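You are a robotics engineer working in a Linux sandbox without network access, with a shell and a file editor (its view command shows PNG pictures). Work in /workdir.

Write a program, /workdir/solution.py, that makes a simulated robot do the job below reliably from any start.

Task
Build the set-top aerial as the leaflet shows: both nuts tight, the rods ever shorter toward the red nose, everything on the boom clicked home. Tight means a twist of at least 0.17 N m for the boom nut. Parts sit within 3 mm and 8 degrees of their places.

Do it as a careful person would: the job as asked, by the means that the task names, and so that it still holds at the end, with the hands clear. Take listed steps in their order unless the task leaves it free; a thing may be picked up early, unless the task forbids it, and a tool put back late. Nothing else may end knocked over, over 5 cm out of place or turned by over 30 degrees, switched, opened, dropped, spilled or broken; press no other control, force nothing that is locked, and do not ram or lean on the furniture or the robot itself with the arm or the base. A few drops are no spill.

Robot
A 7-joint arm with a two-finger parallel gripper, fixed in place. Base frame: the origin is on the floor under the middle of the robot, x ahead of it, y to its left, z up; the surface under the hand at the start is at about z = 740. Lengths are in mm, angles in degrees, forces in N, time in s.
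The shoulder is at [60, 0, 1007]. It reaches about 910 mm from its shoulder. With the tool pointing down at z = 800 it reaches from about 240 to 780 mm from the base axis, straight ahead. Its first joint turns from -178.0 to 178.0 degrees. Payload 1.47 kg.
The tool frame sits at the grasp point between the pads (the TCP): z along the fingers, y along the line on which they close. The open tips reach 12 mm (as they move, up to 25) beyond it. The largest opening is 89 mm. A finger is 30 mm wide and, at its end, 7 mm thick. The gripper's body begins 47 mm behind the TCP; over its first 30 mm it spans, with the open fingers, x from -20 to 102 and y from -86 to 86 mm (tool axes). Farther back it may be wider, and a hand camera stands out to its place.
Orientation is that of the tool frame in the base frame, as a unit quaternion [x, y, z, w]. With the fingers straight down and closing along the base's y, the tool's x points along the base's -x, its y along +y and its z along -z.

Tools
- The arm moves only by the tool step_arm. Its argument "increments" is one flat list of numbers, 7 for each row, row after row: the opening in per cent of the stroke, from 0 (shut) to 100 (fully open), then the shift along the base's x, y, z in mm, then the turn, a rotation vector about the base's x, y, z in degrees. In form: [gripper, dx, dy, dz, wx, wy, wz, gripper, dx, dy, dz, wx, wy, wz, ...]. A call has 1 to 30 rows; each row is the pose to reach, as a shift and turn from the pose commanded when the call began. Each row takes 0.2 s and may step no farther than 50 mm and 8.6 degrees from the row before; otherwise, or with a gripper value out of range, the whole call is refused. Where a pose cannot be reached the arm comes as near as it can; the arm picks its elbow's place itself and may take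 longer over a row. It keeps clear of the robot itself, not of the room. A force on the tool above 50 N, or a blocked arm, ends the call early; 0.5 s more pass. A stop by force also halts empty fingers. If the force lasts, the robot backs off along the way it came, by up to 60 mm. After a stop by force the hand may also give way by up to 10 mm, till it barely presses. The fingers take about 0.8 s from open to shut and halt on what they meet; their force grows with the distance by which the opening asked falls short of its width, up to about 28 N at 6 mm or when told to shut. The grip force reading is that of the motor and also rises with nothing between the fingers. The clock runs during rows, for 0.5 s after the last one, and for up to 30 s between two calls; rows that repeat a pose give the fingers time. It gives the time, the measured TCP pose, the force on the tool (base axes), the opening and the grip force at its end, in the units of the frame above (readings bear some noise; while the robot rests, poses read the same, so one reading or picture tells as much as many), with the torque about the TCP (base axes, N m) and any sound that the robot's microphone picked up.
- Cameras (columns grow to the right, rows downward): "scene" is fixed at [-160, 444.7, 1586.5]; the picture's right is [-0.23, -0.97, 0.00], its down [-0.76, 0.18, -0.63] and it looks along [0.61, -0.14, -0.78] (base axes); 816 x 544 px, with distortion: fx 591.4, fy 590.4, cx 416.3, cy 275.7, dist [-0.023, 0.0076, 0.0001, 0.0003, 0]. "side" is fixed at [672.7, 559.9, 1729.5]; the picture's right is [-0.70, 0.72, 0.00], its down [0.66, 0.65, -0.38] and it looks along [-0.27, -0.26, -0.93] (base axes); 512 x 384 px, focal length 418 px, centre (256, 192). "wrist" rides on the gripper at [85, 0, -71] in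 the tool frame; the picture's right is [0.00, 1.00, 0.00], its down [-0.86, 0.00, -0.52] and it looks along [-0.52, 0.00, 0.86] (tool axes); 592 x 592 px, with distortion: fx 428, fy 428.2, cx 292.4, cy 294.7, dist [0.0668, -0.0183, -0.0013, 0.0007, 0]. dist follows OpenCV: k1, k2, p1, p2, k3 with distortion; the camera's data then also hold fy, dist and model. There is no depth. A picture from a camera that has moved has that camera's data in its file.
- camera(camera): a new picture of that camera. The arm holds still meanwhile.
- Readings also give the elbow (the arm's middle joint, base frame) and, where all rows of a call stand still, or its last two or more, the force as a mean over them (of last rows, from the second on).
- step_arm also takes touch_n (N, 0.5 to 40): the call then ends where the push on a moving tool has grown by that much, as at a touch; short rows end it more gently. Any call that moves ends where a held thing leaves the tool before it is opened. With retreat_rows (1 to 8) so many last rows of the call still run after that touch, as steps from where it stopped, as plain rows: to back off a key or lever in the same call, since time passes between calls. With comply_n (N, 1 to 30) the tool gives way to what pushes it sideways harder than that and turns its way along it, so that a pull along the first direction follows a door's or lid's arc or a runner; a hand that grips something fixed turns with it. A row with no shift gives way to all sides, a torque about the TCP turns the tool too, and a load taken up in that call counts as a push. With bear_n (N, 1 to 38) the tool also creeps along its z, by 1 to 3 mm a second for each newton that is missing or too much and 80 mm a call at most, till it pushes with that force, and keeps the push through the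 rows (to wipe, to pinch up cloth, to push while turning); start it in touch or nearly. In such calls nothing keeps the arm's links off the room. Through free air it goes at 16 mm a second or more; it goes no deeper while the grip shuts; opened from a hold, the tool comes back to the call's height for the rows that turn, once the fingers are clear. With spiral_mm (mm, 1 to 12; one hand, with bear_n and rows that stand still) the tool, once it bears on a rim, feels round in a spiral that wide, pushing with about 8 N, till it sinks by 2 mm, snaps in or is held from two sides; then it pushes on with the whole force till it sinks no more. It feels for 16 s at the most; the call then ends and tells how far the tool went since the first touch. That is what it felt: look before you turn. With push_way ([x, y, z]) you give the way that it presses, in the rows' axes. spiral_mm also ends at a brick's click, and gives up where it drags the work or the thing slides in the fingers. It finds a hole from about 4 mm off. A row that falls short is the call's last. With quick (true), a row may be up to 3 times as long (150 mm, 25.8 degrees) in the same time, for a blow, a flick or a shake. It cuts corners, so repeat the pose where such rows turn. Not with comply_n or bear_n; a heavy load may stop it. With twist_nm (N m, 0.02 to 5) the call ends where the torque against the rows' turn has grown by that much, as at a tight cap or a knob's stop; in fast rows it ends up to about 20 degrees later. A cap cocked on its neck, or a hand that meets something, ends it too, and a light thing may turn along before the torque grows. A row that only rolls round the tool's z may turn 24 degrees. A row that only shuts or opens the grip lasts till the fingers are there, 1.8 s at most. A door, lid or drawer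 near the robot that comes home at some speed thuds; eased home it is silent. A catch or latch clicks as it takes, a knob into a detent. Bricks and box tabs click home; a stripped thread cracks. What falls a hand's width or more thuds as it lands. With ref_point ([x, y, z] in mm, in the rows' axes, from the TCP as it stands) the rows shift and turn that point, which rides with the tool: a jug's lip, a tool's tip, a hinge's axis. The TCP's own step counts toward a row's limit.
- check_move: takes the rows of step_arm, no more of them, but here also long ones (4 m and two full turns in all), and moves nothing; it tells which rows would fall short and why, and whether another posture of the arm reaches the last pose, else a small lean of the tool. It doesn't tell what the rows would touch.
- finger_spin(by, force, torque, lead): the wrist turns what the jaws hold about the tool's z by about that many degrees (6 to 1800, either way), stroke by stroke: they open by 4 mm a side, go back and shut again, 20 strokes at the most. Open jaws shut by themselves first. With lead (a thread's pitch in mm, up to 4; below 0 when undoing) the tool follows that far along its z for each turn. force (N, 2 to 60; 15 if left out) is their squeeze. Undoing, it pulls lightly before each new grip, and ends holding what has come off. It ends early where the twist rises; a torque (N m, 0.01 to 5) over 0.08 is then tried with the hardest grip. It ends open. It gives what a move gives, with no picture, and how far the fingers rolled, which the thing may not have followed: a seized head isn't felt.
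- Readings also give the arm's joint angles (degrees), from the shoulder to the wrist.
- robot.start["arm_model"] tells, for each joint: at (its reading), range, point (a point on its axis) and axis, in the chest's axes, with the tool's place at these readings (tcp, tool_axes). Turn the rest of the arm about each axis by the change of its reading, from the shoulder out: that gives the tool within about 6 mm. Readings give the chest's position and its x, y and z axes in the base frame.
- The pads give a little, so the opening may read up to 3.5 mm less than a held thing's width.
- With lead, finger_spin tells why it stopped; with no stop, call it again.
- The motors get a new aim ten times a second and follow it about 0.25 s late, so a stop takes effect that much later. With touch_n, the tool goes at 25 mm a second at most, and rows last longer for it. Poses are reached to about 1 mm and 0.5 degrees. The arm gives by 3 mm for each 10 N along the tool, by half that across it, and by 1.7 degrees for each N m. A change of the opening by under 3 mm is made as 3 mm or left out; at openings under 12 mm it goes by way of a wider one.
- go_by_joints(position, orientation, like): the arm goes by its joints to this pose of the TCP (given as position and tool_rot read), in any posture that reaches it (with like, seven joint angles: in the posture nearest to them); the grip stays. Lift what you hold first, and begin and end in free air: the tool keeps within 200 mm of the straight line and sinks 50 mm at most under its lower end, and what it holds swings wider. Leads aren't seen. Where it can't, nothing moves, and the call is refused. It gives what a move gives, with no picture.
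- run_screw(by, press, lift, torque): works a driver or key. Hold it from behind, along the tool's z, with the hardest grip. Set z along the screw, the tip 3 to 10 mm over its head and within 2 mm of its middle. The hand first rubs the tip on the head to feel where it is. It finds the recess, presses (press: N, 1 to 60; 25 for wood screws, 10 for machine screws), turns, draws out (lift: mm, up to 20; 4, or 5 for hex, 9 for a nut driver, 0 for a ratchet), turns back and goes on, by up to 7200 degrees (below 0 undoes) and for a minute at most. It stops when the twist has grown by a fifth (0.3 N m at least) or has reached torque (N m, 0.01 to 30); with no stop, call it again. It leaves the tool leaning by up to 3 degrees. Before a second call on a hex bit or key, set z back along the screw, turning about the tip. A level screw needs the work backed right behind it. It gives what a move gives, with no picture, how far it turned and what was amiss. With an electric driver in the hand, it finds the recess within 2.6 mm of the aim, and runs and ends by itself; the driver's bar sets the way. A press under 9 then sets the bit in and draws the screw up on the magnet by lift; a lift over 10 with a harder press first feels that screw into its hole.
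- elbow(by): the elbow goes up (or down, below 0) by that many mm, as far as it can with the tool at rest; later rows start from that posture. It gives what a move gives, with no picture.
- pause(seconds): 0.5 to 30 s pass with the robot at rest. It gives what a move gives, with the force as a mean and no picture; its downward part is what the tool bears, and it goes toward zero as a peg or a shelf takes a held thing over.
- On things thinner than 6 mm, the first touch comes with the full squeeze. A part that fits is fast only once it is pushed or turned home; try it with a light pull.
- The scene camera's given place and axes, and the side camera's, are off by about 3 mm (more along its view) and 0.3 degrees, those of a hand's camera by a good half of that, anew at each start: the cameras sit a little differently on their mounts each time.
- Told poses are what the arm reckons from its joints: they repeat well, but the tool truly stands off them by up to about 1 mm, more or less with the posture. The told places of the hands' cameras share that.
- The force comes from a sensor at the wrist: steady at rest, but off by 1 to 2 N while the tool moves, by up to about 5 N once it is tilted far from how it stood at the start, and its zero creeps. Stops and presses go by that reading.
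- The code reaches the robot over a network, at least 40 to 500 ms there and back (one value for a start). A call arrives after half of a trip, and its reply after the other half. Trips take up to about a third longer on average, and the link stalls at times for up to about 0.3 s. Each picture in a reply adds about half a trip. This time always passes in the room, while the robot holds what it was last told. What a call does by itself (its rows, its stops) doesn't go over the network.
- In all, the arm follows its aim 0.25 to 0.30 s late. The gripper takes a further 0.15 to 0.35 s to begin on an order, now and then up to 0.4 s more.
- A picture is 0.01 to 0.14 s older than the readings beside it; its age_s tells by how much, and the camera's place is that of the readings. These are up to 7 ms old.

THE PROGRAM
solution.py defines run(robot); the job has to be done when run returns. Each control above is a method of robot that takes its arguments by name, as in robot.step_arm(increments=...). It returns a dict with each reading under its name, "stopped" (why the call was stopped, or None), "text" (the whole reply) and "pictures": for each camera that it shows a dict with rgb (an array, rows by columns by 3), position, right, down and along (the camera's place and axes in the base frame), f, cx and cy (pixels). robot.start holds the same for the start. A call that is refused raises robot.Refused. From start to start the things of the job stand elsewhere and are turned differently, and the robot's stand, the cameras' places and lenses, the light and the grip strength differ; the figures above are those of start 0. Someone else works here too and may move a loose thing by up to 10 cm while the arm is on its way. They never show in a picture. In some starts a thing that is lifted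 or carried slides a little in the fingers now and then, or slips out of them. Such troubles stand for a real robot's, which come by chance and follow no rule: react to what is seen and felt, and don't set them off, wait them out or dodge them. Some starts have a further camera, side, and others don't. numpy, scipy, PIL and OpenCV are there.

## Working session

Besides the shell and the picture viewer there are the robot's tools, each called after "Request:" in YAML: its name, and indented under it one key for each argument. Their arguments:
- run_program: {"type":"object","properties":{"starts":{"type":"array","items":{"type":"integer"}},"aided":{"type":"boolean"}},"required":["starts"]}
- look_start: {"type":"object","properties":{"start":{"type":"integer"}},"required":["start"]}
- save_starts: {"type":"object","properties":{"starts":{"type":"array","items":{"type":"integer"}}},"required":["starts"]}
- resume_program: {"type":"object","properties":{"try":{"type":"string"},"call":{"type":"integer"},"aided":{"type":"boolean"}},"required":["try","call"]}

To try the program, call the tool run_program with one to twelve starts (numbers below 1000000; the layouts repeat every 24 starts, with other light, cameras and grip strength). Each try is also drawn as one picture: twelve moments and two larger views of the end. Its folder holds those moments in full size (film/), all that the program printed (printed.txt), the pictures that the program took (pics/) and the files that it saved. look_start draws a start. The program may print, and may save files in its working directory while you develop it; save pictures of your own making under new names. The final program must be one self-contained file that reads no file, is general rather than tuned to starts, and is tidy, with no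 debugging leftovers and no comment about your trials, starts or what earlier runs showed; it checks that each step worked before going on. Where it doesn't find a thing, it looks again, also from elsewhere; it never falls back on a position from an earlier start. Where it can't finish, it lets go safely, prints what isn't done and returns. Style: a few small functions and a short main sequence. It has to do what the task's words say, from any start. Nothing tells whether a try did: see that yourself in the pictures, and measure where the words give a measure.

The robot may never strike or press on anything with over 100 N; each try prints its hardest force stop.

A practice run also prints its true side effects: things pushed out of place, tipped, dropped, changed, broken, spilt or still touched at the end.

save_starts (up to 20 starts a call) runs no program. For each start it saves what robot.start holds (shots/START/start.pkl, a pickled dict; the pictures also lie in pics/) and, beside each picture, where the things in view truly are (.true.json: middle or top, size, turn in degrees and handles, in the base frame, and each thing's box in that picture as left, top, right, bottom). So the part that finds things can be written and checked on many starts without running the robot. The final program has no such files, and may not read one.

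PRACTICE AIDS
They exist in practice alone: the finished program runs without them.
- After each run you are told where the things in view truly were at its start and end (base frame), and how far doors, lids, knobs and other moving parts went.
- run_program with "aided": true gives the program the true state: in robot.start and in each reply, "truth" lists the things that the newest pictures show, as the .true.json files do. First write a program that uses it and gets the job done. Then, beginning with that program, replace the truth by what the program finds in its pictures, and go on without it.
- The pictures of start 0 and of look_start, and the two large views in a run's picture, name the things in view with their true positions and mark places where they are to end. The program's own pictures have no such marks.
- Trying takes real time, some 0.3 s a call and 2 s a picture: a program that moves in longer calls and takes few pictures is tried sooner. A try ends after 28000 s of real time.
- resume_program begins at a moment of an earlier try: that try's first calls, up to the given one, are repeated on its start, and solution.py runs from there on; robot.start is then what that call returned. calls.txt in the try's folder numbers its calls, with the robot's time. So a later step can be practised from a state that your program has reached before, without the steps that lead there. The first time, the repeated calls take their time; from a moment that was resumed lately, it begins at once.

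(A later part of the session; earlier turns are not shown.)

Request:
run_program:
  starts: [131,132,133,134,135,136,137,138,139,140]
  aided: false

```text
start 131: the program ran to its end; ended at 1171 s after 539 calls; force stops 0; side effects: none; picture: runs/041_start131/film.png
truly, at the start (base frame, mm): aerial boom middle [332.0, 258.0, 763.0], turned -45.0 degrees; boom pillar middle [271.0, 378.0, 768.0], turned -154.0 degrees; boom pillar middle [276.0, 257.0, 768.0], turned -143.0 degrees; boom nut middle [477.0, 176.0, 754.0], turned -67.0 degrees; boom nut middle [628.0, 315.0, 754.0], turned 62.0 degrees; aerial rod middle [612.0, 173.0, 760.0], turned -45.0 degrees; aerial rod middle [271.0, 514.0, 760.0], turned -45.0 degrees; aerial rod middle [665.0, 120.0, 760.0], turned -45.0 degrees; aerial rod middle [217.0, 568.0, 760.0], turned -45.0 degrees; aerial rod middle [585.0, 200.0, 760.0], turned -45.0 degrees; aerial rod middle [132.0, 538.0, 757.0], turned -49.0 degrees; aerial rod middle [244.0, 541.0, 760.0], turned -45.0 degrees; aerial rod middle [638.0, 147.0, 760.0], turned -45.0 degrees; twin-rod reflector middle [470.0, 463.0, 779.0], turned 45.0 degrees; terminal box middle [325.0, 501.0, 760.0], turned -165.0 degrees; terminal box lid middle [361.0, 296.0, 755.0], turned 168.0 degrees
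truly, at the end (base frame, mm): aerial boom middle [438.0, 363.0, 809.0], turned -45.0 degrees; boom pillar middle [514.0, 286.0, 782.0], turned 179.0 degrees; boom pillar middle [357.0, 443.0, 782.0], turned -138.0 degrees; boom nut middle [514.0, 286.0, 822.0], turned -90.0 degrees; boom nut middle [357.0, 443.0, 822.0], turned 41.0 degrees; aerial rod middle [379.0, 422.0, 818.0], turned -45.0 degrees; aerial rod middle [402.0, 399.0, 818.0], turned -45.0 degrees; aerial rod middle [424.0, 377.0, 818.0], turned -45.0 degrees; aerial rod middle [447.0, 354.0, 818.0], turned -45.0 degrees; aerial rod middle [469.0, 332.0, 818.0], turned -45.0 degrees; aerial rod middle [492.0, 309.0, 818.0], turned 135.0 degrees; aerial rod middle [537.0, 264.0, 818.0], turned -45.0 degrees; aerial rod middle [560.0, 241.0, 818.0], turned -45.0 degrees; twin-rod reflector middle [312.0, 488.0, 837.0], turned -45.0 degrees; terminal box middle [335.0, 466.0, 822.0], turned 135.0 degrees; terminal box lid middle [335.0, 466.0, 839.0], turned 135.0 degrees
The aerial is built.

start 132: the program ran to its end; ended at 1460 s after 637 calls; force stops 0; side effects: none; picture: runs/041_start132/film.png
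truly, at the start (base frame, mm): aerial boom middle [296.0, 364.0, 763.0], turned -45.0 degrees; boom pillar middle [201.0, 523.0, 768.0], turned -97.0 degrees; boom pillar middle [247.0, 480.0, 768.0], turned 123.0 degrees; boom nut middle [586.0, 468.0, 754.0], turned -71.0 degrees; boom nut middle [539.0, 357.0, 754.0], turned 135.0 degrees; aerial rod middle [576.0, 280.0, 760.0], turned -45.0 degrees; aerial rod middle [235.0, 620.0, 760.0], turned -45.0 degrees; aerial rod middle [656.0, 199.0, 753.0], turned -30.0 degrees; aerial rod middle [182.0, 414.0, 757.0], turned -135.0 degrees; aerial rod middle [549.0, 306.0, 760.0], turned -45.0 degrees; aerial rod middle [174.0, 748.0, 757.0], turned 136.0 degrees; aerial rod middle [208.0, 647.0, 760.0], turned -45.0 degrees; aerial rod middle [603.0, 253.0, 760.0], turned -45.0 degrees; twin-rod reflector middle [435.0, 569.0, 779.0], turned 45.0 degrees; terminal box middle [322.0, 428.0, 764.0], turned -45.0 degrees; terminal box lid middle [362.0, 388.0, 755.0], turned -45.0 degrees
truly, at the end (base frame, mm): aerial boom middle [400.0, 468.0, 809.0], turned -45.0 degrees; boom pillar middle [476.0, 391.0, 782.0], turned -135.0 degrees; boom pillar middle [320.0, 549.0, 782.0], turned 123.0 degrees; boom nut middle [320.0, 549.0, 822.0], turned -90.0 degrees; boom nut middle [477.0, 391.0, 822.0], turned 74.0 degrees; aerial rod middle [342.0, 527.0, 818.0], turned -45.0 degrees; aerial rod middle [364.0, 504.0, 818.0], turned -45.0 degrees; aerial rod middle [387.0, 481.0, 818.0], turned -45.0 degrees; aerial rod middle [409.0, 459.0, 818.0], turned -45.0 degrees; aerial rod middle [432.0, 436.0, 818.0], turned 135.0 degrees; aerial rod middle [454.0, 413.0, 818.0], turned -46.0 degrees; aerial rod middle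 [499.0, 368.0, 818.0], turned -46.0 degrees; aerial rod middle [522.0, 345.0, 818.0], turned -45.0 degrees; twin-rod reflector middle [275.0, 594.0, 837.0], turned -46.0 degrees; terminal box middle [298.0, 571.0, 822.0], turned -45.0 degrees; terminal box lid middle [298.0, 571.0, 839.0], turned -45.0 degrees
The aerial is built.

start 133: the program ran to its end; ended at 1048 s after 473 calls; force stops 0; side effects: none; picture: runs/041_start133/film.png
truly, at the start (base frame, mm): aerial boom middle [296.0, 364.0, 763.0], turned -45.0 degrees; boom pillar middle [307.0, 419.0, 768.0], turned 168.0 degrees; boom pillar middle [211.0, 369.0, 760.0], turned -14.0 degrees; boom nut middle [375.0, 347.0, 754.0], turned 38.0 degrees; boom nut middle [552.0, 459.0, 754.0], turned 76.0 degrees; aerial rod middle [576.0, 280.0, 760.0], turned -45.0 degrees; aerial rod middle [235.0, 620.0, 760.0], turned -45.0 degrees; aerial rod middle [630.0, 226.0, 760.0], turned -45.0 degrees; aerial rod middle [181.0, 674.0, 760.0], turned -45.0 degrees; aerial rod middle [549.0, 306.0, 760.0], turned -45.0 degrees; aerial rod middle [155.0, 701.0, 760.0], turned -45.0 degrees; aerial rod middle [208.0, 647.0, 760.0], turned -45.0 degrees; aerial rod middle [603.0, 253.0, 760.0], turned -45.0 degrees; twin-rod reflector middle [434.0, 597.0, 779.0], turned 39.0 degrees; terminal box middle [296.0, 305.0, 760.0], turned -147.0 degrees; terminal box lid middle [362.0, 388.0, 755.0], turned -45.0 degrees
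truly, at the end (base frame, mm): aerial boom middle [402.0, 469.0, 809.0], turned -45.0 degrees; boom pillar middle [321.0, 548.0, 782.0], turned 171.0 degrees; boom pillar middle [479.0, 392.0, 782.0], turned -32.0 degrees; boom nut middle [321.0, 549.0, 822.0], turned 37.0 degrees; boom nut middle [478.0, 392.0, 822.0], turned 51.0 degrees; aerial rod middle [343.0, 527.0, 817.0], turned -46.0 degrees; aerial rod middle [366.0, 505.0, 818.0], turned -45.0 degrees; aerial rod middle [389.0, 482.0, 818.0], turned -45.0 degrees; aerial rod middle [411.0, 459.0, 818.0], turned -45.0 degrees; aerial rod middle [434.0, 437.0, 818.0], turned -45.0 degrees; aerial rod middle [457.0, 414.0, 818.0], turned -45.0 degrees; aerial rod middle [502.0, 369.0, 818.0], turned -45.0 degrees; aerial rod middle [524.0, 347.0, 818.0], turned -45.0 degrees; twin-rod reflector middle [277.0, 594.0, 837.0], turned -45.0 degrees; terminal box middle [299.0, 571.0, 822.0], turned 135.0 degrees; terminal box lid middle [299.0, 571.0, 839.0], turned -46.0 degrees
The aerial is built.

start 134: the program ran to its end; ended at 1325 s after 553 calls; force stops 0; side effects: none; picture: runs/041_start134/film.png
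truly, at the start (base frame, mm): aerial boom middle [296.0, 364.0, 763.0], turned -45.0 degrees; boom pillar middle [304.0, 605.0, 768.0], turned -63.0 degrees; boom pillar middle [276.0, 474.0, 768.0], turned -45.0 degrees; boom nut middle [396.0, 332.0, 754.0], turned 48.0 degrees; boom nut middle [537.0, 438.0, 754.0], turned 30.0 degrees; aerial rod middle [576.0, 280.0, 760.0], turned -45.0 degrees; aerial rod middle [235.0, 620.0, 760.0], turned -45.0 degrees; aerial rod middle [659.0, 216.0, 757.0], turned -46.0 degrees; aerial rod middle [181.0, 674.0, 760.0], turned -45.0 degrees; aerial rod middle [560.0, 344.0, 757.0], turned -61.0 degrees; aerial rod middle [155.0, 701.0, 760.0], turned -45.0 degrees; aerial rod middle [208.0, 647.0, 760.0], turned -45.0 degrees; aerial rod middle [603.0, 253.0, 760.0], turned -45.0 degrees; twin-rod reflector middle [435.0, 569.0, 779.0], turned 45.0 degrees; terminal box middle [313.0, 405.0, 760.0], turned -64.0 degrees; terminal box lid middle [362.0, 388.0, 755.0], turned -45.0 degrees
truly, at the end (base frame, mm): aerial boom middle [400.0, 470.0, 809.0], turned -45.0 degrees; boom pillar middle [478.0, 393.0, 782.0], turned -102.0 degrees; boom pillar middle [320.0, 550.0, 782.0], turned -54.0 degrees; boom nut middle [477.0, 392.0, 822.0], turned 15.0 degrees; boom nut middle [320.0, 550.0, 822.0], turned 94.0 degrees; aerial rod middle [341.0, 529.0, 818.0], turned -45.0 degrees; aerial rod middle [364.0, 506.0, 818.0], turned -45.0 degrees; aerial rod middle [386.0, 484.0, 818.0], turned -45.0 degrees; aerial rod middle [409.0, 461.0, 818.0], turned -45.0 degrees; aerial rod middle [431.0, 438.0, 818.0], turned -45.0 degrees; aerial rod middle [454.0, 415.0, 818.0], turned -45.0 degrees; aerial rod middle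 [499.0, 370.0, 818.0], turned -45.0 degrees; aerial rod middle [521.0, 347.0, 818.0], turned -45.0 degrees; twin-rod reflector middle [275.0, 596.0, 837.0], turned -45.0 degrees; terminal box middle [298.0, 573.0, 822.0], turned 135.0 degrees; terminal box lid middle [298.0, 573.0, 839.0], turned -45.0 degrees
The aerial is built.

start 135: the program ran to its end; ended at 961 s after 337 calls; force stops 0; side effects: none; picture: runs/041_start135/film.png
truly, at the start (base frame, mm): aerial boom middle [261.0, 329.0, 763.0], turned -45.0 degrees; boom pillar middle [251.0, 552.0, 768.0], turned 84.0 degrees; boom pillar middle [96.0, 580.0, 768.0], turned -129.0 degrees; boom nut middle [545.0, 377.0, 754.0], turned -100.0 degrees; boom nut middle [468.0, 286.0, 754.0], turned -129.0 degrees; aerial rod middle [541.0, 244.0, 760.0], turned -45.0 degrees; aerial rod middle [200.0, 585.0, 760.0], turned -45.0 degrees; aerial rod middle [595.0, 190.0, 760.0], turned -45.0 degrees; aerial rod middle [139.0, 738.0, 749.0], turned -51.0 degrees; aerial rod middle [514.0, 271.0, 760.0], turned -45.0 degrees; aerial rod middle [155.0, 701.0, 757.0], turned -47.0 degrees; aerial rod middle [128.0, 559.0, 757.0], turned 128.0 degrees; aerial rod middle [568.0, 217.0, 760.0], turned -45.0 degrees; twin-rod reflector middle [399.0, 534.0, 779.0], turned 45.0 degrees; terminal box middle [286.0, 393.0, 764.0], turned -45.0 degrees; terminal box lid middle [318.0, 327.0, 755.0], turned 52.0 degrees
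truly, at the end (base frame, mm): aerial boom middle [366.0, 435.0, 809.0], turned -45.0 degrees; boom pillar middle [286.0, 515.0, 782.0], turned 63.0 degrees; boom pillar middle [443.0, 357.0, 782.0], turned 179.0 degrees; boom nut middle [286.0, 514.0, 822.0], turned -141.0 degrees; boom nut middle [443.0, 357.0, 822.0], turned -29.0 degrees; aerial rod middle [541.0, 244.0, 760.0], turned -45.0 degrees; aerial rod middle [200.0, 585.0, 760.0], turned -45.0 degrees; aerial rod middle [595.0, 191.0, 760.0], turned -45.0 degrees; aerial rod middle [139.0, 738.0, 749.0], turned -51.0 degrees; aerial rod middle [514.0, 271.0, 760.0], turned -45.0 degrees; aerial rod middle [155.0, 701.0, 757.0], turned -46.0 degrees; aerial rod middle [129.0, 559.0, 757.0], turned 127.0 degrees; aerial rod middle [568.0, 218.0, 760.0], turned -45.0 degrees; twin-rod reflector middle [400.0, 534.0, 779.0], turned 45.0 degrees; terminal box middle [264.0, 537.0, 822.0], turned -45.0 degrees; terminal box lid middle [264.0, 537.0, 839.0], turned 135.0 degrees
Stopped, since the reflector could not be mounted. Not mounted: reflector, rod 260, rod 240, rod 220, rod 200, rod 180, rod 160, rod 140, rod 120.

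start 136: the program ran to its end; ended at 1163 s after 510 calls; force stops 0; side effects: none; picture: runs/041_start136/film.png
truly, at the start (base frame, mm): aerial boom middle [402.0, 258.0, 763.0], turned -45.0 degrees; boom pillar middle [243.0, 472.0, 768.0], turned -161.0 degrees; boom pillar middle [387.0, 506.0, 768.0], turned -50.0 degrees; boom nut middle [509.0, 241.0, 754.0], turned -45.0 degrees; boom nut middle [586.0, 210.0, 754.0], turned 150.0 degrees; aerial rod middle [682.0, 174.0, 760.0], turned -45.0 degrees; aerial rod middle [341.0, 514.0, 760.0], turned -45.0 degrees; aerial rod middle [732.0, 43.0, 749.0], turned 142.0 degrees; aerial rod middle [288.0, 568.0, 760.0], turned -45.0 degrees; aerial rod middle [655.0, 200.0, 760.0], turned -45.0 degrees; aerial rod middle [261.0, 595.0, 760.0], turned -45.0 degrees; aerial rod middle [314.0, 541.0, 760.0], turned -45.0 degrees; aerial rod middle [709.0, 147.0, 760.0], turned -45.0 degrees; twin-rod reflector middle [541.0, 463.0, 779.0], turned 45.0 degrees; terminal box middle [428.0, 322.0, 764.0], turned -45.0 degrees; terminal box lid middle [674.0, 328.0, 755.0], turned -67.0 degrees
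truly, at the end (base frame, mm): aerial boom middle [508.0, 364.0, 809.0], turned -45.0 degrees; boom pillar middle [427.0, 444.0, 782.0], turned 177.0 degrees; boom pillar middle [585.0, 287.0, 782.0], turned -92.0 degrees; boom nut middle [585.0, 287.0, 822.0], turned -62.0 degrees; boom nut middle [427.0, 443.0, 822.0], turned -156.0 degrees; aerial rod middle [449.0, 423.0, 818.0], turned -45.0 degrees; aerial rod middle [472.0, 400.0, 818.0], turned -45.0 degrees; aerial rod middle [494.0, 378.0, 818.0], turned -45.0 degrees; aerial rod middle [517.0, 355.0, 818.0], turned -45.0 degrees; aerial rod middle [540.0, 333.0, 818.0], turned -45.0 degrees; aerial rod middle [562.0, 310.0, 818.0], turned -45.0 degrees; aerial rod middle [608.0, 265.0, 818.0], turned -45.0 degrees; aerial rod middle [630.0, 242.0, 818.0], turned -45.0 degrees; twin-rod reflector middle [382.0, 489.0, 837.0], turned 135.0 degrees; terminal box middle [405.0, 467.0, 822.0], turned -44.0 degrees; terminal box lid middle [405.0, 467.0, 839.0], turned -45.0 degrees
The aerial is built.

start 137: the program ran to its end; ended at 1284 s after 549 calls; force stops 0; side effects: none; picture: runs/041_start137/film.png
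truly, at the start (base frame, mm): aerial boom middle [402.0, 329.0, 763.0], turned -45.0 degrees; boom pillar middle [395.0, 579.0, 768.0], turned 116.0 degrees; boom pillar middle [399.0, 397.0, 768.0], turned 162.0 degrees; boom nut middle [509.0, 311.0, 754.0], turned -45.0 degrees; boom nut middle [665.0, 415.0, 754.0], turned -159.0 degrees; aerial rod middle [682.0, 244.0, 760.0], turned -45.0 degrees; aerial rod middle [341.0, 585.0, 760.0], turned -45.0 degrees; aerial rod middle [736.0, 191.0, 760.0], turned -45.0 degrees; aerial rod middle [288.0, 639.0, 760.0], turned -45.0 degrees; aerial rod middle [655.0, 271.0, 760.0], turned -45.0 degrees; aerial rod middle [261.0, 665.0, 760.0], turned -45.0 degrees; aerial rod middle [314.0, 612.0, 760.0], turned -45.0 degrees; aerial rod middle [709.0, 217.0, 760.0], turned -45.0 degrees; twin-rod reflector middle [556.0, 544.0, 779.0], turned 35.0 degrees; terminal box middle [341.0, 495.0, 760.0], turned -3.0 degrees; terminal box lid middle [433.0, 359.0, 755.0], turned -55.0 degrees
truly, at the end (base frame, mm): aerial boom middle [507.0, 433.0, 809.0], turned -45.0 degrees; boom pillar middle [428.0, 513.0, 782.0], turned 103.0 degrees; boom pillar middle [585.0, 357.0, 782.0], turned 146.0 degrees; boom nut middle [427.0, 514.0, 822.0], turned -80.0 degrees; boom nut middle [585.0, 357.0, 822.0], turned 123.0 degrees; aerial rod middle [449.0, 492.0, 818.0], turned -45.0 degrees; aerial rod middle [471.0, 469.0, 818.0], turned 135.0 degrees; aerial rod middle [494.0, 447.0, 818.0], turned -45.0 degrees; aerial rod middle [517.0, 424.0, 818.0], turned -45.0 degrees; aerial rod middle [539.0, 401.0, 818.0], turned -45.0 degrees; aerial rod middle [562.0, 379.0, 818.0], turned -45.0 degrees; aerial rod middle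 [607.0, 333.0, 818.0], turned -45.0 degrees; aerial rod middle [630.0, 311.0, 818.0], turned -45.0 degrees; twin-rod reflector middle [382.0, 558.0, 837.0], turned -45.0 degrees; terminal box middle [405.0, 536.0, 822.0], turned -45.0 degrees; terminal box lid middle [405.0, 536.0, 839.0], turned -45.0 degrees
The aerial is built.

start 138: the program ran to its end; ended at 1334 s after 601 calls; force stops 0; side effects: none; picture: runs/041_start138/film.png
truly, at the start (base frame, mm): aerial boom middle [332.0, 329.0, 763.0], turned -45.0 degrees; boom pillar middle [313.0, 542.0, 768.0], turned -47.0 degrees; boom pillar middle [337.0, 420.0, 768.0], turned 49.0 degrees; boom nut middle [322.0, 286.0, 754.0], turned 46.0 degrees; boom nut middle [377.0, 390.0, 754.0], turned -32.0 degrees; aerial rod middle [612.0, 244.0, 760.0], turned -45.0 degrees; aerial rod middle [271.0, 585.0, 760.0], turned -45.0 degrees; aerial rod middle [665.0, 190.0, 760.0], turned -45.0 degrees; aerial rod middle [261.0, 680.0, 757.0], turned 125.0 degrees; aerial rod middle [585.0, 271.0, 760.0], turned -45.0 degrees; aerial rod middle [190.0, 665.0, 760.0], turned -45.0 degrees; aerial rod middle [244.0, 612.0, 760.0], turned -45.0 degrees; aerial rod middle [639.0, 217.0, 760.0], turned -45.0 degrees; twin-rod reflector middle [470.0, 534.0, 779.0], turned 45.0 degrees; terminal box middle [384.0, 209.0, 759.0], turned -135.0 degrees; terminal box lid middle [588.0, 412.0, 755.0], turned -25.0 degrees
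truly, at the end (base frame, mm): aerial boom middle [437.0, 434.0, 809.0], turned -45.0 degrees; boom pillar middle [514.0, 358.0, 782.0], turned -90.0 degrees; boom pillar middle [357.0, 514.0, 782.0], turned 51.0 degrees; boom nut middle [514.0, 357.0, 822.0], turned 8.0 degrees; boom nut middle [357.0, 514.0, 822.0], turned -90.0 degrees; aerial rod middle [378.0, 493.0, 818.0], turned -45.0 degrees; aerial rod middle [401.0, 470.0, 818.0], turned -45.0 degrees; aerial rod middle [423.0, 447.0, 818.0], turned -45.0 degrees; aerial rod middle [446.0, 425.0, 818.0], turned 135.0 degrees; aerial rod middle [469.0, 402.0, 818.0], turned -45.0 degrees; aerial rod middle [491.0, 379.0, 818.0], turned -45.0 degrees; aerial rod middle [536.0, 334.0, 818.0], turned -45.0 degrees; aerial rod middle [559.0, 312.0, 818.0], turned -45.0 degrees; twin-rod reflector middle [312.0, 559.0, 837.0], turned -45.0 degrees; terminal box middle [334.0, 536.0, 822.0], turned 135.0 degrees; terminal box lid middle [334.0, 536.0, 839.0], turned -45.0 degrees
The aerial is built.

start 139: the program ran to its end; ended at 1315 s after 638 calls; force stops 0; side effects: none; picture: runs/041_start139/film.png
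truly, at the start (base frame, mm): aerial boom middle [402.0, 329.0, 763.0], turned -45.0 degrees; boom pillar middle [378.0, 405.0, 768.0], turned 135.0 degrees; boom pillar middle [226.0, 528.0, 768.0], turned -74.0 degrees; boom nut middle [696.0, 373.0, 754.0], turned 17.0 degrees; boom nut middle [620.0, 312.0, 754.0], turned -170.0 degrees; aerial rod middle [682.0, 244.0, 760.0], turned -45.0 degrees; aerial rod middle [341.0, 585.0, 760.0], turned -45.0 degrees; aerial rod middle [741.0, 171.0, 757.0], turned -49.0 degrees; aerial rod middle [288.0, 639.0, 760.0], turned -45.0 degrees; aerial rod middle [655.0, 271.0, 760.0], turned -45.0 degrees; aerial rod middle [204.0, 615.0, 757.0], turned -49.0 degrees; aerial rod middle [314.0, 612.0, 760.0], turned -45.0 degrees; aerial rod middle [709.0, 217.0, 760.0], turned -45.0 degrees; twin-rod reflector middle [541.0, 534.0, 779.0], turned 45.0 degrees; terminal box middle [428.0, 393.0, 764.0], turned -45.0 degrees; terminal box lid middle [462.0, 326.0, 755.0], turned 61.0 degrees
truly, at the end (base frame, mm): aerial boom middle [508.0, 435.0, 809.0], turned -45.0 degrees; boom pillar middle [428.0, 514.0, 782.0], turned 148.0 degrees; boom pillar middle [585.0, 358.0, 782.0], turned -111.0 degrees; boom nut middle [585.0, 357.0, 822.0], turned -28.0 degrees; boom nut middle [428.0, 514.0, 822.0], turned 113.0 degrees; aerial rod middle [449.0, 494.0, 818.0], turned -45.0 degrees; aerial rod middle [472.0, 471.0, 818.0], turned 135.0 degrees; aerial rod middle [495.0, 449.0, 818.0], turned -45.0 degrees; aerial rod middle [517.0, 426.0, 818.0], turned -45.0 degrees; aerial rod middle [540.0, 403.0, 818.0], turned -45.0 degrees; aerial rod middle [563.0, 381.0, 818.0], turned 135.0 degrees; aerial rod middle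 [608.0, 336.0, 818.0], turned -45.0 degrees; aerial rod middle [630.0, 313.0, 818.0], turned -45.0 degrees; twin-rod reflector middle [383.0, 560.0, 837.0], turned -45.0 degrees; terminal box middle [406.0, 538.0, 822.0], turned -45.0 degrees; terminal box lid middle [406.0, 538.0, 839.0], turned 135.0 degrees
The aerial is built.

start 140: the program ran to its end; ended at 1157 s after 556 calls; force stops 0; side effects: none; picture: runs/041_start140/film.png
truly, at the start (base frame, mm): aerial boom middle [332.0, 329.0, 763.0], turned -45.0 degrees; boom pillar middle [319.0, 446.0, 768.0], turned -179.0 degrees; boom pillar middle [352.0, 591.0, 768.0], turned -90.0 degrees; boom nut middle [361.0, 373.0, 754.0], turned 67.0 degrees; boom nut middle [572.0, 316.0, 754.0], turned 111.0 degrees; aerial rod middle [612.0, 244.0, 760.0], turned -45.0 degrees; aerial rod middle [271.0, 585.0, 760.0], turned -45.0 degrees; aerial rod middle [665.0, 190.0, 760.0], turned -45.0 degrees; aerial rod middle [217.0, 639.0, 760.0], turned -45.0 degrees; aerial rod middle [585.0, 271.0, 760.0], turned -45.0 degrees; aerial rod middle [190.0, 665.0, 760.0], turned -45.0 degrees; aerial rod middle [244.0, 612.0, 760.0], turned -45.0 degrees; aerial rod middle [638.0, 217.0, 760.0], turned -45.0 degrees; twin-rod reflector middle [470.0, 534.0, 779.0], turned 45.0 degrees; terminal box middle [192.0, 395.0, 755.0], turned -138.0 degrees; terminal box lid middle [397.0, 352.0, 755.0], turned -45.0 degrees
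truly, at the end (base frame, mm): aerial boom middle [436.0, 434.0, 809.0], turned -45.0 degrees; boom pillar middle [512.0, 357.0, 782.0], turned 158.0 degrees; boom pillar middle [355.0, 513.0, 782.0], turned -101.0 degrees; boom nut middle [513.0, 357.0, 822.0], turned 58.0 degrees; boom nut middle [355.0, 513.0, 822.0], turned 42.0 degrees; aerial rod middle [377.0, 492.0, 818.0], turned -45.0 degrees; aerial rod middle [400.0, 470.0, 818.0], turned -45.0 degrees; aerial rod middle [422.0, 447.0, 818.0], turned -45.0 degrees; aerial rod middle [445.0, 424.0, 818.0], turned -45.0 degrees; aerial rod middle [468.0, 402.0, 818.0], turned -45.0 degrees; aerial rod middle [490.0, 379.0, 818.0], turned -45.0 degrees; aerial rod middle [535.0, 334.0, 818.0], turned -45.0 degrees; aerial rod middle [558.0, 311.0, 818.0], turned -45.0 degrees; twin-rod reflector middle [311.0, 559.0, 837.0], turned -45.0 degrees; terminal box middle [333.0, 536.0, 822.0], turned 135.0 degrees; terminal box lid middle [333.0, 536.0, 839.0], turned -46.0 degrees
The aerial is built.
```

View /workdir/runs/041_start135/film.png

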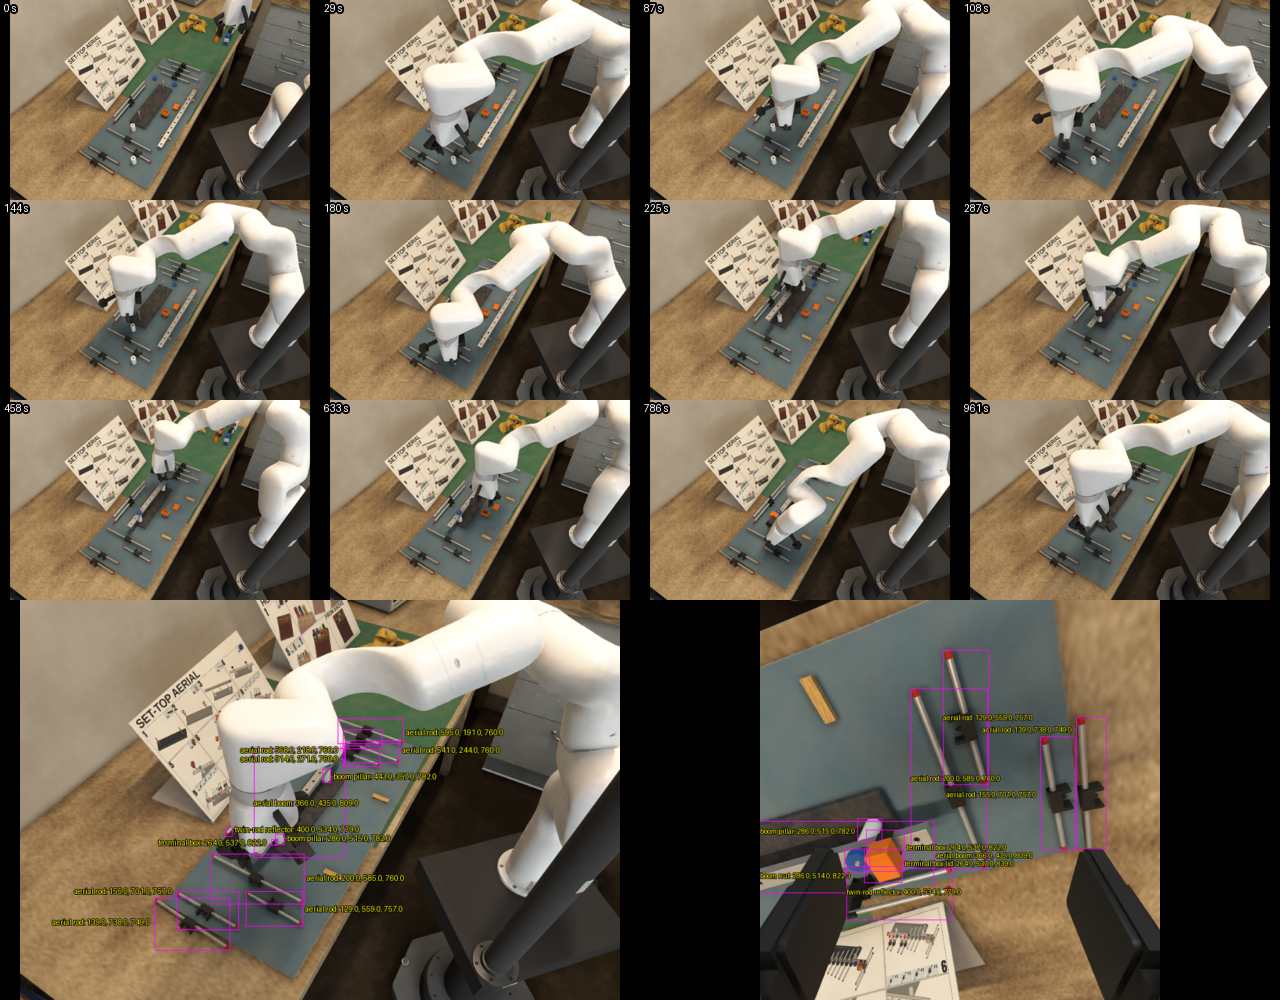

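```bash
cd /workdir && ls runs/041_start135 && cat runs/041_start135/printed.txt && tail -40 runs/041_start135/calls.txt | cut -c1-200; ls runs/041_start135/pics | tail -20
```

```text
calls.txt
film
film.png
pics
printed.txt
solution.py
Stopped, since the reflector could not be mounted. Not mounted: reflector, rod 260, rod 240, rod 220, rod 200, rod 180, rod 160, rod 140, rod 120.
298 870.0 s step_arm
299 871.2 s step_arm
300 872.8 s step_arm
301 877.4 s step_arm
302 878.9 s step_arm
303 879.0 s camera
304 883.7 s step_arm
305 888.3 s step_arm
306 888.5 s camera
307 893.2 s step_arm
308 893.3 s camera
309 901.6 s step_arm
310 902.8 s step_arm
311 902.9 s camera
312 904.5 s step_arm
313 906.1 s step_arm
314 907.3 s step_arm
315 908.7 s step_arm
316 910.3 s step_arm
317 912.1 s step_arm
318 912.2 s camera
319 916.9 s step_arm
320 921.6 s step_arm
321 921.7 s camera
322 926.4 s step_arm
323 926.5 s camera
324 935.0 s step_arm
325 936.0 s step_arm
326 939.7 s step_arm
327 944.4 s step_arm
328 946.6 s step_arm
329 947.7 s step_arm
330 947.8 s camera
331 949.4 s step_arm
332 951.0 s step_arm
333 952.2 s step_arm
334 953.6 s step_arm
335 955.1 s step_arm
336 959.8 s step_arm
337 960.8 s step_arm
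331_wrist.json
331_wrist.png
334_wrist.json
334_wrist.png
343_wrist.json
343_wrist.png
346_wrist.json
346_wrist.png
348_wrist.json
348_wrist.png
351_wrist.json
351_wrist.png
358_wrist.json
358_wrist.png
361_wrist.json
361_wrist.png
364_wrist.json
364_wrist.png
371_wrist.json
371_wrist.png
```

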